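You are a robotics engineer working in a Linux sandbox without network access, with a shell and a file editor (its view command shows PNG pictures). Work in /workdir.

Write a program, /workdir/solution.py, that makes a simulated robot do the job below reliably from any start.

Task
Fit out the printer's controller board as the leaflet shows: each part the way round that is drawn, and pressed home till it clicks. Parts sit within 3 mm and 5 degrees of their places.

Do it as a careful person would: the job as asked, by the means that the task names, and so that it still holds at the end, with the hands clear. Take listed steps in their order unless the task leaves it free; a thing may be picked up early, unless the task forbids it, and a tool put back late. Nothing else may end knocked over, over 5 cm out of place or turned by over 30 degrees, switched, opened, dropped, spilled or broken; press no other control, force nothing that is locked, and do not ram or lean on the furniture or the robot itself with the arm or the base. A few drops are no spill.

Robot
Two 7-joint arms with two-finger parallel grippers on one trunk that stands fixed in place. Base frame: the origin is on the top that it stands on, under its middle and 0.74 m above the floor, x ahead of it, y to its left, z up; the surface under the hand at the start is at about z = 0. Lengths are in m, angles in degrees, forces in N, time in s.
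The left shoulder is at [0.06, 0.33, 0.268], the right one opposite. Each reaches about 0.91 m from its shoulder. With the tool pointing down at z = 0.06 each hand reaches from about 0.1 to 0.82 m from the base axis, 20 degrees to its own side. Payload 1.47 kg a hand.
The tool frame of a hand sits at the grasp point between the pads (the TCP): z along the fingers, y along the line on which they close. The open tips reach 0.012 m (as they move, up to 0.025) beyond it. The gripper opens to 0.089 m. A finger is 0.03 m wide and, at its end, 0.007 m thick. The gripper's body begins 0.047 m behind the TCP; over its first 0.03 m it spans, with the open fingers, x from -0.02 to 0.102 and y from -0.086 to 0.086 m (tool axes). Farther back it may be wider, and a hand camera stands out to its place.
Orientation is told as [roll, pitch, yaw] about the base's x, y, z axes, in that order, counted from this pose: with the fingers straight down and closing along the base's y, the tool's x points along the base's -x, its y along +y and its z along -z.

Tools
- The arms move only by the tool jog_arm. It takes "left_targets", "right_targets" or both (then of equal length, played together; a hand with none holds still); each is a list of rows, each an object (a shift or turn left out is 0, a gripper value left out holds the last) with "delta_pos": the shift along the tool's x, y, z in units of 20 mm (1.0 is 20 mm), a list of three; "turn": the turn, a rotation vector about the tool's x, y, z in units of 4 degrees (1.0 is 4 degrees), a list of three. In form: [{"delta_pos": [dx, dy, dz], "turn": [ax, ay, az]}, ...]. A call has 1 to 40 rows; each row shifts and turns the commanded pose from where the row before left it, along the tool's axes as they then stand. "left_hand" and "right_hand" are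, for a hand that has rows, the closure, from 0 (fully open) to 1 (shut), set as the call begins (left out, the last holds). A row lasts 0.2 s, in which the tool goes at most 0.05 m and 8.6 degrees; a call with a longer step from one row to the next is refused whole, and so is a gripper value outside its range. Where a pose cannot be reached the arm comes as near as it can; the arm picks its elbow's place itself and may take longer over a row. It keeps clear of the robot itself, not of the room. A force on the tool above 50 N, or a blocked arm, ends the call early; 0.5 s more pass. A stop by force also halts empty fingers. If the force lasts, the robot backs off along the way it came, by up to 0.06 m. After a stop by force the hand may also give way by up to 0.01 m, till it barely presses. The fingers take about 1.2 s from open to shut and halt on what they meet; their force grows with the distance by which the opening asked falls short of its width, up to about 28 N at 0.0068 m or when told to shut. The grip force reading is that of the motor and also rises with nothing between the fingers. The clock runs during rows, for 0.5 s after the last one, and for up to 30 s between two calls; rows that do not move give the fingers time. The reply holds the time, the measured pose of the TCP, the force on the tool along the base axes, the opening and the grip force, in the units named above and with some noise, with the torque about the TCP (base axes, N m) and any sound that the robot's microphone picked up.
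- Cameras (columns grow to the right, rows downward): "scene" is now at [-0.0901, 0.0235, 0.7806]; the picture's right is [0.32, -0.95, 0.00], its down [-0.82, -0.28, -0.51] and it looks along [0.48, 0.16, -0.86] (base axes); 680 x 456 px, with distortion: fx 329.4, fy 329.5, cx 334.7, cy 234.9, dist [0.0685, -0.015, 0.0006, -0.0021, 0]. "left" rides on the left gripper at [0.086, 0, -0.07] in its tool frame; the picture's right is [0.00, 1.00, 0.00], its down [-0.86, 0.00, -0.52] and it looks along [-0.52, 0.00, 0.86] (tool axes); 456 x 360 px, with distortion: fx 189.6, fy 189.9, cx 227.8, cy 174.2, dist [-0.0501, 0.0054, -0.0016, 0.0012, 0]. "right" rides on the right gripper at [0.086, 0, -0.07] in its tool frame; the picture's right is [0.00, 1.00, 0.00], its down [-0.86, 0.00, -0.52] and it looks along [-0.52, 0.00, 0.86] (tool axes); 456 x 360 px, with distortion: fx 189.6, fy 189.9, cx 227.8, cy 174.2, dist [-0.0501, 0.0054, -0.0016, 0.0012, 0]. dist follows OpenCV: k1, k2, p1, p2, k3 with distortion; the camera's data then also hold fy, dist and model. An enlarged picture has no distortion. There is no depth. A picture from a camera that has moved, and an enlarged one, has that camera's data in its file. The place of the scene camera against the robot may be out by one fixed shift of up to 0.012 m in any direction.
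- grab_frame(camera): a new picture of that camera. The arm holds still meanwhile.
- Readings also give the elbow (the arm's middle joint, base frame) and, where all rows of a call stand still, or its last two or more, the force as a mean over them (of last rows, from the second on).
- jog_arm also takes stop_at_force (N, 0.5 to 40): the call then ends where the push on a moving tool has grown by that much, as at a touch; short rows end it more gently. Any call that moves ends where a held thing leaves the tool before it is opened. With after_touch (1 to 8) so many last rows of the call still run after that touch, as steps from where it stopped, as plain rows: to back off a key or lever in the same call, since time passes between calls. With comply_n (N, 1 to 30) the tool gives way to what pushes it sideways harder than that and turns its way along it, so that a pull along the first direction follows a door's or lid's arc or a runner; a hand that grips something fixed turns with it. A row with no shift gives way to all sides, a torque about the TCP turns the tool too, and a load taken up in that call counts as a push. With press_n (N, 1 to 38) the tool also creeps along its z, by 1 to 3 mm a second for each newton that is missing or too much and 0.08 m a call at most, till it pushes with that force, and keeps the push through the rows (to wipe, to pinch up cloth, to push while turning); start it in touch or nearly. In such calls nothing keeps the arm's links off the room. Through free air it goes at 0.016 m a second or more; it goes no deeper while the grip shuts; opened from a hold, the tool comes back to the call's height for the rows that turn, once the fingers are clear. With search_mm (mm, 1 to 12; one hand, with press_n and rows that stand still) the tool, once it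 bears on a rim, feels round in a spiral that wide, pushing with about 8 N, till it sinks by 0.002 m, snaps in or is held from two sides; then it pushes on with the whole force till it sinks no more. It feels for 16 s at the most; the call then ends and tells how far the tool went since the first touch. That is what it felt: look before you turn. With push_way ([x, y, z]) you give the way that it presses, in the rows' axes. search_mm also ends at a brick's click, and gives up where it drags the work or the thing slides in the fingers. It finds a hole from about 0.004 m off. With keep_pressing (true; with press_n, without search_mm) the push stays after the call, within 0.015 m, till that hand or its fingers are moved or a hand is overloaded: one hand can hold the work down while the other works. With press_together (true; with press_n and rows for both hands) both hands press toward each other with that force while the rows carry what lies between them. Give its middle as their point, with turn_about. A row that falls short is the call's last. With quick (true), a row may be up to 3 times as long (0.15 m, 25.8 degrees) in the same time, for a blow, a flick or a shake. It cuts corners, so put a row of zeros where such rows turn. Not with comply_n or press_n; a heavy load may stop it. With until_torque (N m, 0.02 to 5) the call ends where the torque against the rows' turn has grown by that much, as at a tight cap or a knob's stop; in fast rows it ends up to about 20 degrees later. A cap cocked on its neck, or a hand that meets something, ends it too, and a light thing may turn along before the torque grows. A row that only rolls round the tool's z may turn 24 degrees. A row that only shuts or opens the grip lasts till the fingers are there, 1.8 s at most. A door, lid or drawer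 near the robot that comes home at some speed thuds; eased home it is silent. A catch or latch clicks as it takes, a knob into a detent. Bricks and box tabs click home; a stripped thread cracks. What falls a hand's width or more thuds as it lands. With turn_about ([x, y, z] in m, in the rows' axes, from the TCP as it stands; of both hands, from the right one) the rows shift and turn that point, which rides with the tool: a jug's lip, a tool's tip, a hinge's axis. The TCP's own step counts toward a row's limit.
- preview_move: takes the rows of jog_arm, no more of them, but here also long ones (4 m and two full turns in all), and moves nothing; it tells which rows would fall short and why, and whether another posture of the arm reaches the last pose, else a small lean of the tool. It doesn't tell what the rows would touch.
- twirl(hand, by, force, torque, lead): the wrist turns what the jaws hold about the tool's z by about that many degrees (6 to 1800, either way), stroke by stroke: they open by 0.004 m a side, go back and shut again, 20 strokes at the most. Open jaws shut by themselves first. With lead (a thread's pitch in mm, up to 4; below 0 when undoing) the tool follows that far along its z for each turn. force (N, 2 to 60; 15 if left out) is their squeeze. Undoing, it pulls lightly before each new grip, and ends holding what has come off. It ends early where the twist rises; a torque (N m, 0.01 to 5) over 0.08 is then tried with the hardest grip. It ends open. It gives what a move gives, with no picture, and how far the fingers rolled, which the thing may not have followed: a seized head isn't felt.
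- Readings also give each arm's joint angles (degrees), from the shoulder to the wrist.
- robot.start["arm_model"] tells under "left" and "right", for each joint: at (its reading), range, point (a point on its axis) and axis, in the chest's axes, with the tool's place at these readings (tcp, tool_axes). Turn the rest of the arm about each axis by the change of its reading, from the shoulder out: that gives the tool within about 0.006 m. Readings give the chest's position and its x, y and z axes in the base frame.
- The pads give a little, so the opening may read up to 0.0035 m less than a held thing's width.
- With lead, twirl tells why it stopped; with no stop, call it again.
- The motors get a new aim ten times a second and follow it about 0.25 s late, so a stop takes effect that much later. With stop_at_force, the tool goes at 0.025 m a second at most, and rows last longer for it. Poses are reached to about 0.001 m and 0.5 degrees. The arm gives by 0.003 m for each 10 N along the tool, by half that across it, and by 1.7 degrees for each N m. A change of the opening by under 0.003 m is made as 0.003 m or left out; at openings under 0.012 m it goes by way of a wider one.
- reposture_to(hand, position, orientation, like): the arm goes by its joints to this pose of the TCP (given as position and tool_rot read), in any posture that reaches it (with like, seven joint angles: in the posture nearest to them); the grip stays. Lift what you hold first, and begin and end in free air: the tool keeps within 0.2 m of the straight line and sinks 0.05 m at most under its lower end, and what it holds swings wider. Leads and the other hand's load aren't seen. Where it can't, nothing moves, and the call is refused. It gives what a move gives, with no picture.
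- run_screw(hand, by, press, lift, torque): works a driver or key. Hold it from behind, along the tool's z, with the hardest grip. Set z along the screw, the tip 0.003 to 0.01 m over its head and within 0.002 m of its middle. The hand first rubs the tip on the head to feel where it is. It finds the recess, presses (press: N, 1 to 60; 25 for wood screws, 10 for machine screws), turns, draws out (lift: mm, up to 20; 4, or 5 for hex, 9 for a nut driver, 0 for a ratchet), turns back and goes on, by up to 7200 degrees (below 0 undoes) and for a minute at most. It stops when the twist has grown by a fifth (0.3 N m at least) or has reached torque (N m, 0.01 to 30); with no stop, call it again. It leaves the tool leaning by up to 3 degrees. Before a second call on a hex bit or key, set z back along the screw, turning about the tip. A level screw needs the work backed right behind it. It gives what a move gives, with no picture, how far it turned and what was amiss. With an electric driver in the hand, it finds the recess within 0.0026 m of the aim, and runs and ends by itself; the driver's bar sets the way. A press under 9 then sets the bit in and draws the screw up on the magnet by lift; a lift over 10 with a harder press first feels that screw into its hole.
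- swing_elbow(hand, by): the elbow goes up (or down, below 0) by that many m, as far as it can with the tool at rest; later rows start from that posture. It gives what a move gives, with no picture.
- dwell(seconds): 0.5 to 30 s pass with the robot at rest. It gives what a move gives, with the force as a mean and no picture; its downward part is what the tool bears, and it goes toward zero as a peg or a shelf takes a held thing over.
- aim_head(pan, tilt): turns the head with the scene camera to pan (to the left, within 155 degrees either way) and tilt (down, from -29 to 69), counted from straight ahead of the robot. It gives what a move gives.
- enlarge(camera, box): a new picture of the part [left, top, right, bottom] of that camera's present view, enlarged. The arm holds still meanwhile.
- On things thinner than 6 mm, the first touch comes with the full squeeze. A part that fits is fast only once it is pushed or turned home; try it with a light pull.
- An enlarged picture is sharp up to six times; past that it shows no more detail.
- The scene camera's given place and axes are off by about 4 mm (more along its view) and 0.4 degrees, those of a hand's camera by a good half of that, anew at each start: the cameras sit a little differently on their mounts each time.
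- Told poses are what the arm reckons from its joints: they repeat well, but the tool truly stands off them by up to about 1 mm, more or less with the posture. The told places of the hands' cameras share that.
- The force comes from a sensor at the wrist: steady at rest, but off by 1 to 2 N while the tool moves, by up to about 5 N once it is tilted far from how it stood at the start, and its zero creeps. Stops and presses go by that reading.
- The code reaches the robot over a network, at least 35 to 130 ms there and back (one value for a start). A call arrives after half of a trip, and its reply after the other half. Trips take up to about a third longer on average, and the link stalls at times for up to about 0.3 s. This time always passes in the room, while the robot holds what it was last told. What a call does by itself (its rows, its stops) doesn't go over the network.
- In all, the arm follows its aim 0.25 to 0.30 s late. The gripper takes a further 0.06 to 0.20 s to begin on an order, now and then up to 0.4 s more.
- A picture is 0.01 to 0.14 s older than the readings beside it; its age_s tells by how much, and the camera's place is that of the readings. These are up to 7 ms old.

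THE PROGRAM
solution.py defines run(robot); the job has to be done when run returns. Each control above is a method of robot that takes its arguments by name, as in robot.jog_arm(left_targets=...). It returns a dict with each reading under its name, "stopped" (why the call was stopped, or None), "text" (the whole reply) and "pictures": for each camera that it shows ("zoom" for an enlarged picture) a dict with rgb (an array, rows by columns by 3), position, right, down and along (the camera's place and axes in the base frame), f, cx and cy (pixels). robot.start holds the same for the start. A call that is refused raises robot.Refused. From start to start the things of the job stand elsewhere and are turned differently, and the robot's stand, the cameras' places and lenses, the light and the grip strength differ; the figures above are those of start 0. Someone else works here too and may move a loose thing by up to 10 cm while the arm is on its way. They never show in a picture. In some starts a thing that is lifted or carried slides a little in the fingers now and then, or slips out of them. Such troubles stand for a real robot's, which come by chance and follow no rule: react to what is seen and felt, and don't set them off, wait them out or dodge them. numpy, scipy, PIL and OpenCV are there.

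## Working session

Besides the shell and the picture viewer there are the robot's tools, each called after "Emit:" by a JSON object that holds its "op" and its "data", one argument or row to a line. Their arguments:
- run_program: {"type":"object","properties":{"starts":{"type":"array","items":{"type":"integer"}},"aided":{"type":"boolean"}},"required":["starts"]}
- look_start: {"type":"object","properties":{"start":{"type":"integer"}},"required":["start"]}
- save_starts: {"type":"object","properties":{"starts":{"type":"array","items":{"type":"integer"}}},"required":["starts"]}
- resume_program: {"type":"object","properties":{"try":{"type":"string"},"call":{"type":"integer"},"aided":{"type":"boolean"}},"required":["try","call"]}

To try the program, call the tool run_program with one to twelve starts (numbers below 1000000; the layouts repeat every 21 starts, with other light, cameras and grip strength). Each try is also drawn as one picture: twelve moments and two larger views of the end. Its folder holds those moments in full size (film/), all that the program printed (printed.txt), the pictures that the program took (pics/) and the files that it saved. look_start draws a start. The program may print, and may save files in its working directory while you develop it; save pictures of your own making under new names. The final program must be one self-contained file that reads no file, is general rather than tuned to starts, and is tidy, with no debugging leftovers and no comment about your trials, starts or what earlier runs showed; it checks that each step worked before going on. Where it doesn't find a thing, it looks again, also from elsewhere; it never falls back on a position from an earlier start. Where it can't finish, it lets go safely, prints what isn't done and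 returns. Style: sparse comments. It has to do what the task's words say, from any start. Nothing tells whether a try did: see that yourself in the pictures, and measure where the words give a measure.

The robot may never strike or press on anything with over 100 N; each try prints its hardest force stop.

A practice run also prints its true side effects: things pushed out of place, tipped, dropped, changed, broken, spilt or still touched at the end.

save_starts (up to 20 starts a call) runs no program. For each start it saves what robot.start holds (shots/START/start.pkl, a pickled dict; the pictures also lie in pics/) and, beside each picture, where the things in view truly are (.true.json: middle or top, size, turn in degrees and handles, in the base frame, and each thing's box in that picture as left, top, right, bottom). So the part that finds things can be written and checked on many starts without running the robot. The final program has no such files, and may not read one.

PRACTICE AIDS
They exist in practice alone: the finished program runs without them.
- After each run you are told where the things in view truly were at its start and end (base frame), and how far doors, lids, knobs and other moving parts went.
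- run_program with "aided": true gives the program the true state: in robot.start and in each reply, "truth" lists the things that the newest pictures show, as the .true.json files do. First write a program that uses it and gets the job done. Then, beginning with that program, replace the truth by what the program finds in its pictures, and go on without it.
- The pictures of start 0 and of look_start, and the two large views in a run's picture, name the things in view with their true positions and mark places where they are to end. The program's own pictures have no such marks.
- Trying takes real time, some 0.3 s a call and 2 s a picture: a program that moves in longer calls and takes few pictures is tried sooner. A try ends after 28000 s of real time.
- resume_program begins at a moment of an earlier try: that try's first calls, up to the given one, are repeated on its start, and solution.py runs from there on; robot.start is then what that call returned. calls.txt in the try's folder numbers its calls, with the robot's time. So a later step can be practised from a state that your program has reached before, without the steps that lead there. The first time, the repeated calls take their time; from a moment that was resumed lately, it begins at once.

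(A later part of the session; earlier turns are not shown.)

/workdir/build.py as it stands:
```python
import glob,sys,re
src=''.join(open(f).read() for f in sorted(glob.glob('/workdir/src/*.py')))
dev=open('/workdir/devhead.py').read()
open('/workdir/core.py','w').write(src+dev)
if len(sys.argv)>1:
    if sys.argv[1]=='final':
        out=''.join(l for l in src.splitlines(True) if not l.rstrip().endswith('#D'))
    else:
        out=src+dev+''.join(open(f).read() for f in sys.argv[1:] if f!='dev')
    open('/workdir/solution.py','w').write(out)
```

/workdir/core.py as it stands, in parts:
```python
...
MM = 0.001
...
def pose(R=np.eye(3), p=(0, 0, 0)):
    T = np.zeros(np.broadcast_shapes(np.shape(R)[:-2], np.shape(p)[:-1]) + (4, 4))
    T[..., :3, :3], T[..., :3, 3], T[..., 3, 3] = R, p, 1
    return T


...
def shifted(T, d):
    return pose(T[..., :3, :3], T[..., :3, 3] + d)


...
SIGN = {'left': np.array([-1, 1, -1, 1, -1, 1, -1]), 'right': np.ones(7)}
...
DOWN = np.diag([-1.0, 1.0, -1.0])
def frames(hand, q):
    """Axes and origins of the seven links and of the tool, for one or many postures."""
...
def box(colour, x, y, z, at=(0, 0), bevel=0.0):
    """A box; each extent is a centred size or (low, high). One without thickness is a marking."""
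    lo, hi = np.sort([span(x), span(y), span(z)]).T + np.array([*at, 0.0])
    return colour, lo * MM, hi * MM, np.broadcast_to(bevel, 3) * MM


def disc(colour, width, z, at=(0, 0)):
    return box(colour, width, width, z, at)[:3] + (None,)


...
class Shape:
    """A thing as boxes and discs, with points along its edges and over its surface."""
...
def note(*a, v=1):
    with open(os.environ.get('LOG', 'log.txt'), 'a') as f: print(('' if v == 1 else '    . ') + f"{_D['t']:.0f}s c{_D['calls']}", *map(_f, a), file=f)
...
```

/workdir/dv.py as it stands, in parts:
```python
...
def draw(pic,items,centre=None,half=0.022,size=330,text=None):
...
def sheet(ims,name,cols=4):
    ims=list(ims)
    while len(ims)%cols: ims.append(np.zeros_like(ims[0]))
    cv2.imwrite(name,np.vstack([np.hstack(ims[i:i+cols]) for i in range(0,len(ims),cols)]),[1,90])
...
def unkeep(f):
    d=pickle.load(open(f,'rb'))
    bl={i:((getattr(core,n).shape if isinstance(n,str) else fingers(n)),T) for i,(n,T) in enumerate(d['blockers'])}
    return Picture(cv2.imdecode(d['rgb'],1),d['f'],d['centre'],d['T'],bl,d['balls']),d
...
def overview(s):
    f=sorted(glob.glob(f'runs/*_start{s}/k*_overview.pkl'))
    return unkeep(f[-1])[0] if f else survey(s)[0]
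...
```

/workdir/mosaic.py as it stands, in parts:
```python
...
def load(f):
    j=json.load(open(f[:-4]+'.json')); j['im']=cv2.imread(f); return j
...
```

View /workdir/tmp/a.jpg

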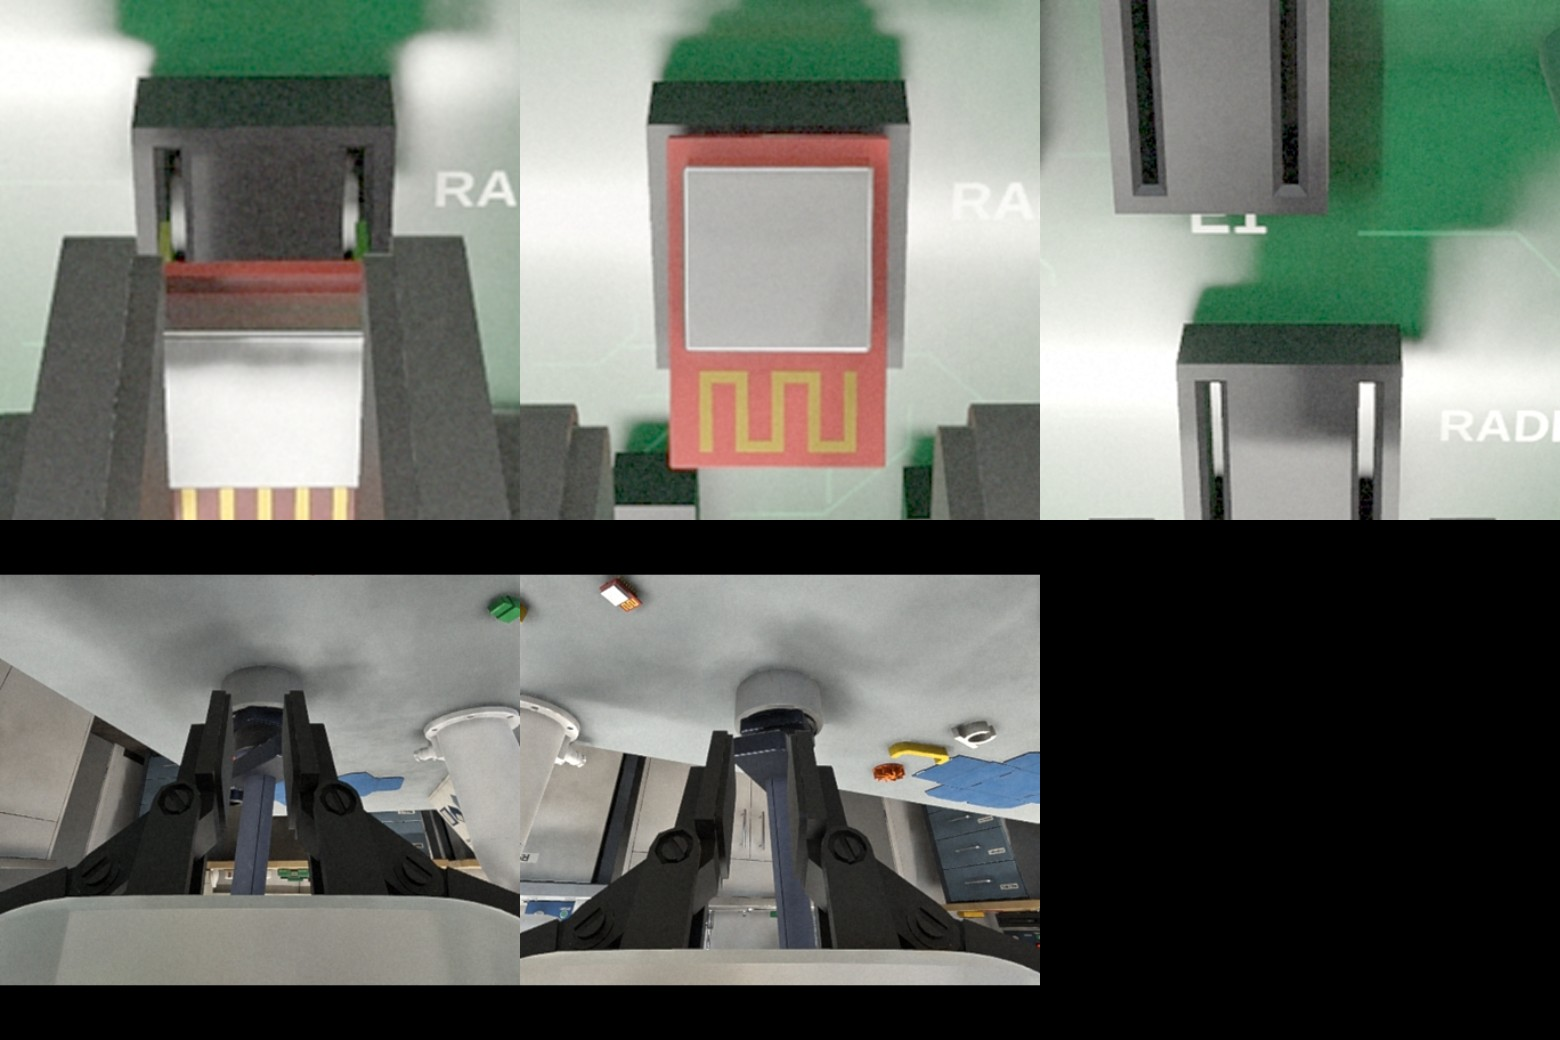

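```bash
cd /workdir && ls -la runs/016_start3 runs/016_start3/pics; cat runs/016_start3/printed.txt | head -30; cat runs/016_start3/calls.txt | tail -25; python - <<'E'
import json,glob
for f in sorted(glob.glob('shots/3/pics/*.true.json'))[:1]:
    d=json.load(open(f))
    print(d.keys())
    for t in d['things']: print({k:v for k,v in t.items() if k!='box'})
    print({k:v for k,v in d.items() if k!='things'})
E
```

```text
runs/016_start3:
total 1728
drwxr-xr-x  4 agent agent    4096 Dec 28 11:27 .
drwxr-xr-x 35 agent agent    4096 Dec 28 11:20 ..
-rw-r--r--  1 agent agent    1560 Jan  1  1970 calls.txt
drwxr-xr-x  2 agent agent    4096 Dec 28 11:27 film
-rw-r--r--  1 agent agent 1663867 Jan  1  1970 film.png
-rw-r--r--  1 agent agent    2412 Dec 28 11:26 log.txt
drwxr-xr-x  2 agent agent    4096 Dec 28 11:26 pics
-rw-r--r--  1 agent agent       0 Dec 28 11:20 printed.txt
-rw-r--r--  1 agent agent   76588 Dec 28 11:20 solution.py

runs/016_start3/pics:
total 248
drwxr-xr-x 2 agent agent   4096 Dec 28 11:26 .
drwxr-xr-x 4 agent agent   4096 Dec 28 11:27 ..
-rw-r--r-- 1 agent agent    201 Jan  1  1970 102_zoom.json
-rw-r--r-- 1 agent agent 237630 Jan  1  1970 102_zoom.png
60 97.9 s jog_arm
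61 99.1 s jog_arm
62 100.4 s jog_arm
63 101.6 s jog_arm
64 102.8 s jog_arm
65 104.0 s jog_arm
66 105.1 s jog_arm
67 112.2 s jog_arm
68 113.3 s jog_arm
69 115.9 s jog_arm
70 117.0 s jog_arm
71 119.1 s jog_arm
72 120.5 s jog_arm
73 121.9 s jog_arm
74 123.2 s jog_arm
75 124.4 s jog_arm
76 125.6 s jog_arm
77 126.9 s jog_arm
78 128.1 s jog_arm
79 129.3 s jog_arm
80 130.6 s jog_arm
81 132.0 s jog_arm
82 133.2 s jog_arm
83 135.1 s jog_arm
84 135.1 s enlarge
dict_keys(['time_s', 'things'])
{'name': 'controller board', 'centre': [0.34, 0.27, 0.044], 'size': [0.22, 0.134, 0.088], 'yaw': -134.0, 'tilt': 0, 'foot_top_z': [0.0, 0.088]}
{'name': 'pillar', 'centre': [0.265, 0.132, 0.018], 'size': [0.015, 0.014, 0.036], 'yaw': -176.0, 'tilt': 0, 'foot_top_z': [0.0, 0.036]}
{'name': 'pillar', 'centre': [0.291, 0.092, 0.018], 'size': [0.015, 0.014, 0.036], 'yaw': -53.0, 'tilt': 0, 'foot_top_z': [0.0, 0.036]}
{'name': 'yellow relay', 'centre': [0.217, 0.174, 0.008], 'size': [0.016, 0.023, 0.031], 'yaw': -15.0, 'tilt': 90, 'foot_top_z': [0.0, 0.016]}
{'name': 'motor driver', 'centre': [0.592, 0.546, 0.008], 'size': [0.015, 0.02, 0.023], 'yaw': 140.0, 'tilt': 93, 'foot_top_z': [-0.001, 0.016]}
{'name': 'motor driver', 'centre': [0.714, 0.428, 0.008], 'size': [0.015, 0.02, 0.023], 'yaw': -114.0, 'tilt': 93, 'foot_top_z': [-0.001, 0.016]}
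{'name': 'wide terminal', 'centre': [0.701, 0.482, 0.007], 'size': [0.031, 0.014, 0.022], 'yaw': -28.0, 'tilt': 90, 'foot_top_z': [0.0, 0.014]}
{'name': 'motor driver', 'centre': [0.482, 0.486, 0.008], 'size': [0.015, 0.02, 0.023], 'yaw': -154.0, 'tilt': 93, 'foot_top_z': [-0.001, 0.016]}
{'name': 'motor driver', 'centre': [0.426, 0.182, 0.008], 'size': [0.015, 0.02, 0.023], 'yaw': 166.0, 'tilt': 93, 'foot_top_z': [-0.001, 0.016]}
{'name': 'blue fuse', 'centre': [0.255, 0.017, 0.002], 'size': [0.005, 0.019, 0.019], 'yaw': 145.0, 'tilt': 86, 'foot_top_z': [-0.001, 0.006]}
{'name': 'blue fuse', 'centre': [0.572, 0.371, 0.002], 'size': [0.005, 0.019, 0.019], 'yaw': 80.0, 'tilt': 86, 'foot_top_z': [-0.001, 0.006]}
{'name': 'radio module', 'centre': [0.191, 0.072, 0.008], 'size': [0.018, 0.028, 0.015], 'yaw': -81.0, 'tilt': 0, 'foot_top_z': [0.0, 0.015]}
{'name': 'motor driver', 'centre': [0.53, 0.314, 0.008], 'size': [0.015, 0.02, 0.023], 'yaw': 112.0, 'tilt': 93, 'foot_top_z': [-0.001, 0.016]}
{'name': 'narrow terminal', 'centre': [0.228, -0.101, 0.007], 'size': [0.016, 0.014, 0.022], 'yaw': 10.0, 'tilt': 90, 'foot_top_z': [0.0, 0.014]}
{'name': 'narrow terminal', 'centre': [0.354, 0.136, 0.007], 'size': [0.016, 0.014, 0.022], 'yaw': -88.0, 'tilt': 90, 'foot_top_z': [0.0, 0.014]}
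{'name': 'memory card', 'centre': [0.331, 0.002, 0.02], 'size': [0.024, 0.002, 0.032], 'yaw': -143.0, 'tilt': 3, 'foot_top_z': [0.004, 0.036]}
{'time_s': 0.0}
```

```bash
cd /workdir && cat > x4.py <<'E'

def run(robot):
    def J(tag, rows, **k):
        r = robot.jog_arm(left_targets=rows, **k)
        extra = [l[:200] for l in r['text'].splitlines() if not l.startswith(('left_', 'right', 'chest', 'head', 't:', 'left j'))]
        note(tag, r['t'], np.array(r['left_position']) * 1000, r['left_tool_rot'], r['left_contact_force'], np.array(r['left_torque']) * 1000, r['left_width'] * 1000, r['stopped'], extra[:3], [k for k in r if not k.startswith(('left_', 'right', 'chest', 'head', 'left j'))] if extra else '')
        return r
    r = J('now', [{}] * 3)
    for i in range(14):
        R = Rotation.from_euler('xyz', r['left_tool_rot'], degrees=True).as_matrix() @ DOWN
        F = np.array(r['left_contact_force'])
        d = np.r_[F[:2] * 0.00015, -0.0003 * min(6, 47 - F[2])]
        r = J('push', [{'delta_pos': (R.T @ d / 0.02).tolist()}, {}, {}])
        if r['stopped']: break
    robot.enlarge(camera='left', box=[180, 130, 276, 206])
E
python build.py x4.py
```

```text
(no output)
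```

Emit:
{"op": "resume_program", "data": {
  "try": "015_start3",
  "call": 66,
  "aided": true
}}

```text
start 3: the program ran to its end; ended at 116 s after 10 calls; force stops 1, the hardest at 50 N; side effects: wb radio is still touched; picture: runs/017_start3/film.png
truly, at the start (base frame, m): controller board middle [0.34, 0.27, 0.044], turned -134.0 degrees; pillar middle [0.265, 0.132, 0.018], turned -176.0 degrees; pillar middle [0.291, 0.092, 0.018], turned -53.0 degrees; yellow relay middle [0.217, 0.174, 0.008], turned -15.0 degrees; motor driver middle [0.592, 0.546, 0.008], turned 140.0 degrees; motor driver middle [0.714, 0.428, 0.008], turned -114.0 degrees; wide terminal middle [0.701, 0.482, 0.007], turned -28.0 degrees; motor driver middle [0.482, 0.486, 0.008], turned -154.0 degrees; motor driver middle [0.426, 0.182, 0.008], turned 166.0 degrees; blue fuse middle [0.255, 0.017, 0.002], turned 145.0 degrees; blue fuse middle [0.572, 0.371, 0.002], turned 80.0 degrees; radio module middle [0.191, 0.072, 0.008], turned -81.0 degrees; motor driver middle [0.53, 0.314, 0.008], turned 112.0 degrees; narrow terminal middle [0.228, -0.101, 0.007], turned 10.0 degrees; narrow terminal middle [0.354, 0.136, 0.007], turned -88.0 degrees; memory card middle [0.331, 0.002, 0.02], turned -143.0 degrees
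truly, at the end (base frame, m): controller board middle [0.339, 0.27, 0.044], turned -134.0 degrees; pillar middle [0.265, 0.132, 0.018], turned -176.0 degrees; pillar middle [0.291, 0.092, 0.018], turned -53.0 degrees; yellow relay middle [0.217, 0.174, 0.008], turned -15.0 degrees; motor driver middle [0.592, 0.546, 0.008], turned 140.0 degrees; motor driver middle [0.714, 0.428, 0.008], turned -114.0 degrees; wide terminal middle [0.701, 0.482, 0.007], turned -28.0 degrees; motor driver middle [0.482, 0.486, 0.008], turned -154.0 degrees; motor driver middle [0.426, 0.182, 0.008], turned 166.0 degrees; blue fuse middle [0.255, 0.017, 0.002], turned 145.0 degrees; blue fuse middle [0.572, 0.371, 0.002], turned 80.0 degrees; radio module middle [0.292, 0.23, 0.052], turned -134.0 degrees; motor driver middle [0.53, 0.314, 0.008], turned 112.0 degrees; narrow terminal middle [0.228, -0.101, 0.007], turned 10.0 degrees; narrow terminal middle [0.354, 0.136, 0.007], turned -88.0 degrees; memory card middle [0.331, 0.002, 0.02], turned -143.0 degrees
```

```bash
cd /workdir && cut -c1-420 runs/017_start3/log.txt
```

```text
0s c0 now 106.50 [295.0 227.0 84.4] [0.0, 0.8, 136.0] [-3.4, 2.0, 10.6] [-60.0 170.0 -10.0] 14.80 None [] 
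0s c0 push 107.80 [294.9 227.0 84.2] [-0.1, 1.0, 136.0] [-2.9, 0.8, 12.5] [-40.0 160.0 0.0] 14.80 None [] 
0s c0 push 109.00 [295.0 227.0 84.1] [-0.1, 1.0, 136.0] [-6.1, 2.4, 18.8] [-60.0 160.0 -20.0] 14.80 None [] 
0s c0 push 110.20 [294.9 227.1 84.1] [-0.1, 1.2, 135.9] [-5.9, 1.6, 22.6] [-80.0 180.0 0.0] 14.80 None [] 
0s c0 push 111.50 [294.8 227.1 84.1] [-0.2, 1.3, 135.9] [-4.7, 3.2, 24.2] [-70.0 140.0 -20.0] 14.80 None [] 
0s c0 push 112.70 [294.7 227.2 84.0] [-0.2, 1.5, 135.9] [-7.4, 1.7, 29.4] [-160.0 180.0 -30.0] 14.80 None [] 
0s c0 push 114.00 [294.6 227.2 84.0] [-0.2, 1.6, 135.9] [-7.2, 4.1, 33.7] [-110.0 130.0 -10.0] 14.80 None [] 
0s c0 push 115.20 [294.1 227.7 84.0] [-0.4, 1.8, 136.0] [-7.0, 3.9, 36.6] [-90.0 100.0 10.0] 14.80 None [] 
0s c0 push 116.30 [293.8 227.8 79.3] [-0.4, 1.8, 136.1] [0.8, -0.1, -0.3] [-80.0 70.0 10.0] 14.80 stopped in row 3 (left hand): the force on the tool passed its limit at 50 N (the readings are from after the stop); the commanded pose is now the measured one ['heard: snap', 'stops so far: 1, the hardest at 50 N', 'stopped in row 3 (left hand): the force on the tool passed its limit at 50 N (the readings are from after
```

```bash
cd /workdir && tail -1 runs/017_start3/log.txt | cut -c400-900
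rm -f tmp/a.jpg; python - <<'E'
import cv2,glob
ims=[cv2.imread(f) for f in sorted(glob.glob('/workdir/start0/pics/*.png'))]
print([i.shape for i in ims])
E
ls pics | head; ls runs/007_start1 runs/013_start6
```

```text
adings are from after the stop); the commanded pose is now the measured one'] ['stopped', 'text', 't', 'heard', 'stops so far', 'stopped in row 3 (left hand)', 'truth', 'pictures']
[(360, 456, 3), (360, 456, 3), (456, 680, 3)]
runs/007_start1:
calls.txt
film
film.png
pics
printed.txt
solution.py
zooms.pkl

runs/013_start6:
calls.txt
film
film.png
o.pkl
pics
printed.txt
solution.py
```

```bash
cd /workdir && cat > x4.py <<'E'

def run(robot):
    out = []
    def J(d=(0, 0, 0), w=(0, 0, 0), **k):
        r = robot.jog_arm(left_targets=[{'delta_pos': (np.array(d) / 20).tolist(), 'turn': (np.array(w) / 4).tolist()}, {}, {}], **k)
        out.append((d, w, {k: r[k] for k in r if k.startswith('left_') or k in ('stopped', 'heard')}))
        pickle.dump(out, open('o.pkl', 'wb'))
    J()
    J((0, 0, 4)); J((-3, 0, 0)); J((0, 0, -3)); J((3, 0, 0)); J((0, 0, 3)); J((0, 3, 0)); J((0, -6, 0)); J((0, 3, 0))
    J(w=(1.5, 0, 0)); J(w=(-3, 0, 0)); J(w=(1.5, 0, 0)); J(w=(0, 1.5, 0)); J(w=(0, -3, 0)); J(w=(0, 1.5, 0))
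    J(w=(0, 0, 1)); J(w=(0, 0, -2)); J(w=(0, 0, 1)); J((0, 0, 2)); J((0, 0, -8))
E
python build.py x4.py
```

```text
(no output)
```

Emit:
{"op": "resume_program", "data": {
  "try": "015_start3",
  "call": 66,
  "aided": true
}}

```text
start 3: the program ran to its end; ended at 130 s after 20 calls; force stops 0; side effects: wb radio is still touched; picture: runs/018_start3/film.png
truly, at the start (base frame, m): controller board middle [0.34, 0.27, 0.044], turned -134.0 degrees; pillar middle [0.265, 0.132, 0.018], turned -176.0 degrees; pillar middle [0.291, 0.092, 0.018], turned -53.0 degrees; yellow relay middle [0.217, 0.174, 0.008], turned -15.0 degrees; motor driver middle [0.592, 0.546, 0.008], turned 140.0 degrees; motor driver middle [0.714, 0.428, 0.008], turned -114.0 degrees; wide terminal middle [0.701, 0.482, 0.007], turned -28.0 degrees; motor driver middle [0.482, 0.486, 0.008], turned -154.0 degrees; motor driver middle [0.426, 0.182, 0.008], turned 166.0 degrees; blue fuse middle [0.255, 0.017, 0.002], turned 145.0 degrees; blue fuse middle [0.572, 0.371, 0.002], turned 80.0 degrees; radio module middle [0.191, 0.072, 0.008], turned -81.0 degrees; motor driver middle [0.53, 0.314, 0.008], turned 112.0 degrees; narrow terminal middle [0.228, -0.101, 0.007], turned 10.0 degrees; narrow terminal middle [0.354, 0.136, 0.007], turned -88.0 degrees; memory card middle [0.331, 0.002, 0.02], turned -143.0 degrees
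truly, at the end (base frame, m): controller board middle [0.34, 0.27, 0.044], turned -134.0 degrees; pillar middle [0.265, 0.132, 0.018], turned -176.0 degrees; pillar middle [0.291, 0.092, 0.018], turned -53.0 degrees; yellow relay middle [0.217, 0.174, 0.008], turned -15.0 degrees; motor driver middle [0.592, 0.546, 0.008], turned 140.0 degrees; motor driver middle [0.714, 0.428, 0.008], turned -114.0 degrees; wide terminal middle [0.701, 0.482, 0.007], turned -28.0 degrees; motor driver middle [0.482, 0.486, 0.008], turned -154.0 degrees; motor driver middle [0.426, 0.182, 0.008], turned 166.0 degrees; blue fuse middle [0.255, 0.017, 0.002], turned 145.0 degrees; blue fuse middle [0.572, 0.371, 0.002], turned 80.0 degrees; radio module middle [0.293, 0.229, 0.057], turned -134.0 degrees; motor driver middle [0.53, 0.314, 0.008], turned 112.0 degrees; narrow terminal middle [0.228, -0.101, 0.007], turned 10.0 degrees; narrow terminal middle [0.354, 0.136, 0.007], turned -88.0 degrees; memory card middle [0.331, 0.002, 0.02], turned -143.0 degrees
```

```bash
cd /workdir && cat > t15.py <<'E'
from dv import *
np.set_printoptions(precision=2,suppress=True,linewidth=200)
o=pickle.load(open('runs/018_start3/o.pkl','rb'))
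def jac(hand,q):
    F=frames(hand,q); axes=np.array([f[:3,1 if i%2 else 2] for i,f in enumerate(F[:7])])*SIGN[hand][:,None]
    return np.hstack([np.cross(axes,F[7][:3,3]-np.array(F[:7])[:,:3,3]),axes]).T
P=lambda r: pose(Rotation.from_euler('xyz',r['left_tool_rot'],degrees=True).as_matrix()@DOWN,r['left_position'])
C=P(o[0][2]); A=[];b=[]
print(o[0][2].keys())
for d,w,r in o:
    C=C@pose(Rotation.from_rotvec(np.radians(w)).as_matrix(),np.array(d)*MM); T=P(r)
    e=np.r_[T[:3,3]-C[:3,3],Rotation.from_matrix(T[:3,:3]@C[:3,:3].T).as_rotvec()]
    W=np.r_[r['left_contact_force'],r['left_torque']]; q=np.array(r['left_joint angles']); J=jac('left',q)
    print(d,w,e[:3]*1000,np.degrees(e[3:]),W,q)
    s=np.r_[[1000]*3,[200]*3]
    A.append(np.c_[J*(J.T@W),np.eye(6)]*s[:,None]); b.append(e*s)
A=np.vstack(A);b=np.concatenate(b)
from scipy.optimize import lsq_linear
x=lsq_linear(A,b,bounds=(np.r_[[1e-4]*7,[-1]*6],1)).x; print(1/x[:7],x[7:]*1000,np.std(A@x-b))
G=np.zeros((13,9)); G[[0,1],0]=1;G[[2,3],1]=1;G[[4,5,6],2]=1;G[7:,3:]=np.eye(6)
x=np.linalg.lstsq(A@G,b,rcond=None)[0]; print(1/x[:3],np.std(A@G@x-b))
E
python t15.py
```

```text
dict_keys(['stopped', 'left_position', 'left_tool_rot', 'left_contact_force', 'left_mean force', 'left_torque', 'left_width', 'left_grip_force', 'left_joint angles', 'left_elbow'])
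(0, 0, 0) (0, 0, 0) [0. 0. 0.] [0. 0. 0.] [-3.4   2.   10.6  -0.06  0.17 -0.01] [  1.9 -31.6  26.6 169.9  21.7  40.2 -35.7]
(0, 0, 4) (0, 0, 0) [-0.04  0.04  3.8 ] [-0.14 -0.14 -0.  ] [-5.8   2.1  18.5  -0.06  0.25  0.01] [  2.  -31.6  26.5 170.   21.8  40.  -35.9]
(-3, 0, 0) (0, 0, 0) [ 2.02 -1.84  3.74] [-0.42 -0.43 -0.1 ] [-3.5  -2.9  16.3  -0.14  0.15  0.01] [  2.3 -31.9  26.2 170.4  22.2  39.6 -36.3]
(0, 0, -3) (0, 0, 0) [ 1.95 -1.87  0.74] [-0.49 -0.5  -0.1 ] [-0.5  -4.3  10.5  -0.2   0.11  0.01] [  2.3 -32.   26.1 170.5  22.3  39.6 -36.4]
(3, 0, 0) (0, 0, 0) [-0.11  0.01  0.7 ] [-0.14 -0.29  0.  ] [-2.2  -0.2   9.9  -0.07  0.04 -0.04] [  2.1 -31.8  26.4 170.2  21.9  39.8 -36. ]
(0, 0, 3) (0, 0, 0) [-0.04  0.04  3.7 ] [-0.14 -0.14 -0.  ] [-9.    0.7  19.6  -0.03  0.14  0.03] [  2.  -31.6  26.5 170.   21.8  39.9 -35.8]
(0, 3, 0) (0, 0, 0) [1.84 1.9  3.8 ] [ 0.36 -0.35  0.11] [-0.4  10.5  17.7   0.18 -0.01 -0.05] [  2.  -31.8  27.  170.1  21.5  39.9 -35. ]
(0, -6, 0) (0, 0, 0) [-1.72 -1.92  3.8 ] [-0.36  0.49 -0.01] [-13.1   -6.    20.4   -0.31   0.36   0.04] [  1.8 -31.   26.  169.6  21.7  40.4 -36.3]
(0, 3, 0) (0, 0, 0) [0.16 0.04 3.7 ] [-0.    0.14  0.1 ] [-6.4   1.3  18.4  -0.08  0.24  0.04] [  1.9 -31.3  26.4 169.8  21.6  40.1 -35.6]
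(0, 0, 0) (1.5, 0, 0) [-0.14 -0.46  3.7 ] [-0.22  0.63 -0.01] [-9.3   0.7  19.3  -0.12  0.29 -0.03] [  1.9 -31.7  27.5 170.   21.1  39.9 -34.5]
(0, 0, 0) (-3, 0, 0) [0.36 0.54 3.9 ] [ 0.29 -0.28  0.11] [-7.4   2.9  19.6   0.02  0.13  0.04] [  1.9 -30.8  25.4 169.5  21.8  40.5 -36.8]
(0, 0, 0) (1.5, 0, 0) [-0.14 -0.06  3.7 ] [ 0.29 -0.14  0.3 ] [-8.5   4.1  21.6   0.1   0.17  0.07] [  2.  -31.5  26.7 169.9  21.4  40.  -35.1]
(0, 0, 0) (0, 1.5, 0) [-0.64  0.54  3.7 ] [0.14 0.29 0.4 ] [-8.7   3.7  20.7   0.09  0.24  0.04] [  2.8 -32.3  25.6 170.9  22.6  39.2 -36.3]
(0, 0, 0) (0, -3, 0) [ 0.56 -0.36  3.9 ] [-0.14 -0.14  0.4 ] [-8.   -1.   19.4  -0.06  0.11  0.02] [  1.1 -30.3  27.2 168.7  20.3  41.  -34.3]
(0, 0, 0) (0, 1.5, 0) [0.06 0.04 3.8 ] [0.14 0.   0.4 ] [-5.8   2.5  18.2   0.01  0.27 -0.01] [  2.  -31.3  26.6 169.8  21.3  40.  -35. ]
(0, 0, 0) (0, 0, 1) [-0.24 -0.06  3.7 ] [ 0.2  -0.06  0.6 ] [-6.2   2.1  18.    0.04  0.19  0.12] [  2.2 -31.4  26.4 169.9  21.2  39.9 -35.6]
(0, 0, 0) (0, 0, -2) [-0.24 -0.06  3.7 ] [ 0.16 -0.15 -0.2 ] [-5.7   1.7  17.9   0.08  0.22 -0.11] [  2.  -31.5  26.5 170.   21.5  39.9 -34.7]
(0, 0, 0) (0, 0, 1) [-0.24  0.04  3.6 ] [ 0.   -0.14  0.4 ] [-5.8   2.   17.8   0.01  0.2   0.08] [  2.2 -31.5  26.3 170.   21.5  39.8 -35.2]
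(0, 0, 2) (0, 0, 0) [-0.26  0.06  5.6 ] [ 0.   -0.14  0.4 ] [-8.6   2.9  23.8   0.03  0.24  0.04] [  2.2 -31.5  26.3 170.1  21.5  39.8 -35.2]
(0, 0, -8) (0, 0, 0) [-0.28 -0.02 -2.4 ] [-0.14 -0.29  0.4 ] [ 1.8  -1.8   1.7  -0.12  0.    0.01] [  2.4 -31.7  26.1 170.2  21.6  39.7 -35.3]
[  415.89   269.79 10000.     804.93   165.95   304.08    21.18] [-2.94  1.1  -0.68  1.47 11.38  3.42] 0.7636366325751054
[374.53 798.05 253.17] 0.8109287808075047
```

```bash
cd /workdir && cat >> t15.py <<'E'
print()
for K in ([350]*7,[375,375,800,800,250,250,250],[416,270,1e4,805,166,304,21],[400,400,400,400,150,150,150],[300,300,300,300,300,100,100]):
    Cc=(J/np.array(K))@J.T
    F=np.linalg.solve(Cc[:3,:3],[0,0,1e-3]); print(K,F,Cc[:,2]*[1e3,1e3,1e3,57,57,57], np.linalg.solve(Cc[:3,:3],[.0011,-.0004,.0018]),np.linalg.solve(Cc[:3,:3],[.00184,.0019,0]))
E
python t15.py | tail -5
```

```text
[350, 350, 350, 350, 350, 350, 350] [-10.99   3.91  15.79] [ 0.57 -0.26  0.52 -0.03 -0.1  -0.01] [-8.84  3.48 14.76] [ 13.51   3.72 -12.79]
[375, 375, 800, 800, 250, 250, 250] [-9.11  3.53 14.52] [ 0.36 -0.13  0.33 -0.02 -0.08 -0.  ] [-7.34  2.77 14.7 ] [ 10.88   5.34 -10.05]
[416, 270, 10000.0, 805, 166, 304, 21] [-9.05  2.96 12.97] [ 0.39 -0.13  0.38 -0.01 -0.09 -0.  ] [-6.58  2.03 12.22] [ 12.63   5.75 -11.02]
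[400, 400, 400, 400, 150, 150, 150] [-6.86  3.09 11.77] [ 0.58 -0.24  0.49 -0.03 -0.11 -0.  ] [-6.08  2.92 12.4 ] [ 7.67  4.79 -6.75]
[300, 300, 300, 300, 300, 100, 100] [-4.8   2.48  8.57] [ 0.79 -0.33  0.66 -0.04 -0.15 -0.01] [-4.32  2.37  9.16] [ 5.2   4.4  -4.11]
```

```bash
cd /workdir && cat > t15.py <<'E'
from dv import *
import re
np.set_printoptions(precision=2,suppress=True,linewidth=200)
o=pickle.load(open('runs/018_start3/o.pkl','rb'))
def jac(hand,q):
    F=frames(hand,q); axes=np.array([f[:3,1 if i%2 else 2] for i,f in enumerate(F[:7])])*SIGN[hand][:,None]
    return np.hstack([np.cross(axes,F[7][:3,3]-np.array(F[:7])[:,:3,3]),axes]).T
P=lambda r: pose(Rotation.from_euler('xyz',r['left_tool_rot'],degrees=True).as_matrix()@DOWN,r['left_position'])
C0=C=P(o[0][2]); D=[]; J=jac('left',np.array(o[0][2]['left_joint angles']))
def err(T,C): return np.r_[T[:3,3]-C[:3,3],Rotation.from_matrix(T[:3,:3]@C[:3,:3].T).as_rotvec()]
for d,w,r in o[:-1]:
    C=C@pose(Rotation.from_rotvec(np.radians(w)).as_matrix(),np.array(d)*MM)
    D.append((err(P(r),C),np.r_[r['left_contact_force'],r['left_torque']]))
C=C0
for l in open('runs/017_start3/log.txt').readlines()[:-1]:
    p,a,F,t=[np.array(eval(x.replace(', ',',').replace(' ',','))) for x in re.findall(r'\[[^\]]+\]',l)[:4]]
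    T=P(dict(left_tool_rot=a,left_position=p*MM)); D.append((err(T,C),np.r_[F,t*MM]))
    C=shifted(C,np.r_[F[:2]*0.00015,-0.0003*min(6,47-F[2])])
for i,F in enumerate([(-6,-.5,13.2),(-3.4,.9,12.7),(-4.9,1.8,15.6),(-5.9,2.5,18.6),(-7.5,2.9,21.3),(-8.8,3.5,24.2),(-10.1,4.1,27),(-12.4,5.3,33),(-15.1,6.6,38.4)]):
    D.append((np.r_[0,0,[1,2,3,4,5,6,7,9,11][i]*MM-.0002,0,0,0],np.r_[F,-.06,.2,0]))
s=np.r_[[1000]*3,[200]*3]
A=np.vstack([np.c_[J*(J.T@W),np.r_[W[:2],0,0,0,0],np.r_[0,0,W[2],0,0,0],np.r_[0,0,0,W[3:]],np.eye(6)]*s[:,None] for e,W in D]); b=np.concatenate([e*s for e,W in D])
from scipy.optimize import lsq_linear
for groups in ([[i] for i in range(10)],[[0,1],[2,3],[4,5,6],[7],[8],[9]],[list(range(7)),[7],[8],[9]],[list(range(7)),[7,8]]):
    G=np.zeros((16,len(groups)+6)); G[10:,len(groups):]=np.eye(6)
    for k,g in enumerate(groups): G[g,k]=1
    x=lsq_linear(A@G,b,bounds=(np.r_[[1e-6]*len(groups),[-1]*6],1)).x; print(1/x[:-6],np.std(A@G@x-b))
    y=G@x; Cc=(J*y[:7])@J.T+np.diag([y[7],y[7],y[8],y[9],y[9],y[9]]); print('   ',Cc[:,2]*[1e3,1e3,1e3,57,57,57],np.linalg.solve(Cc[:3,:3],[0,0,1e-3]))
E
python t15.py
```

```text
[  701.97  3103.05  2393.81   748.8    795.2    297.26    32.96 11995.28  3212.94    34.64] 0.3604635745448637
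    [ 0.26 -0.13  0.51 -0.01 -0.04 -0.  ] [-1.2   0.75  2.77]
[1985.51  730.29  376.41 8879.43 3341.75   31.64] 0.37406122579303597
    [ 0.26 -0.13  0.51 -0.02 -0.04 -0.  ] [-1.24  0.64  2.76]
[ 824.95 7395.7  3596.78   27.58] 0.39702656582841833
    [ 0.24 -0.11  0.5  -0.01 -0.04 -0.  ] [-1.38  0.56  2.79]
[ 721.85 4412.62] 0.5552123881811452
    [ 0.27 -0.13  0.48 -0.01 -0.05 -0.  ] [-1.3   0.54  2.97]
```

```bash
cd /workdir && cat > t14.py <<'E'
from dv import *
S=Shape(4,disc('white',110,(0,50)),box('black',(-100,80),70,(85,100)),disc('black',95,(50,85)))
ims=[]
for f in sorted(glob.glob('runs/015_start3/k*mast.pkl')):
    pic,d=unkeep(f); pic.rgb=np.uint8(255*(pic.rgb/255)**0.5); pic.balls=np.zeros((0,4)); pic.blockers={}
    im=draw(pic,[(S,np.eye(4))],np.array([0,0,.12]),0.17,520); ims.append(im); print(pic.eye)
pic=overview(3);pic.rgb=np.uint8(255*(pic.rgb/255)**0.6); pic.balls=np.zeros((0,4)); pic.blockers={}
ims.append(draw(pic,[(S,np.eye(4))],np.array([0.02,0,.08]),0.17,520)); print(pic.eye)
sheet(ims,'tmp/a.jpg',3)
E
rm -f tmp/a.jpg; OMP_NUM_THREADS=1 python t14.py
```

```text
[0.29388753 0.1744984  0.18870489]
[ 0.32231503 -0.09707629  0.22763382]
[-0.0827  0.0135  0.7854]
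```

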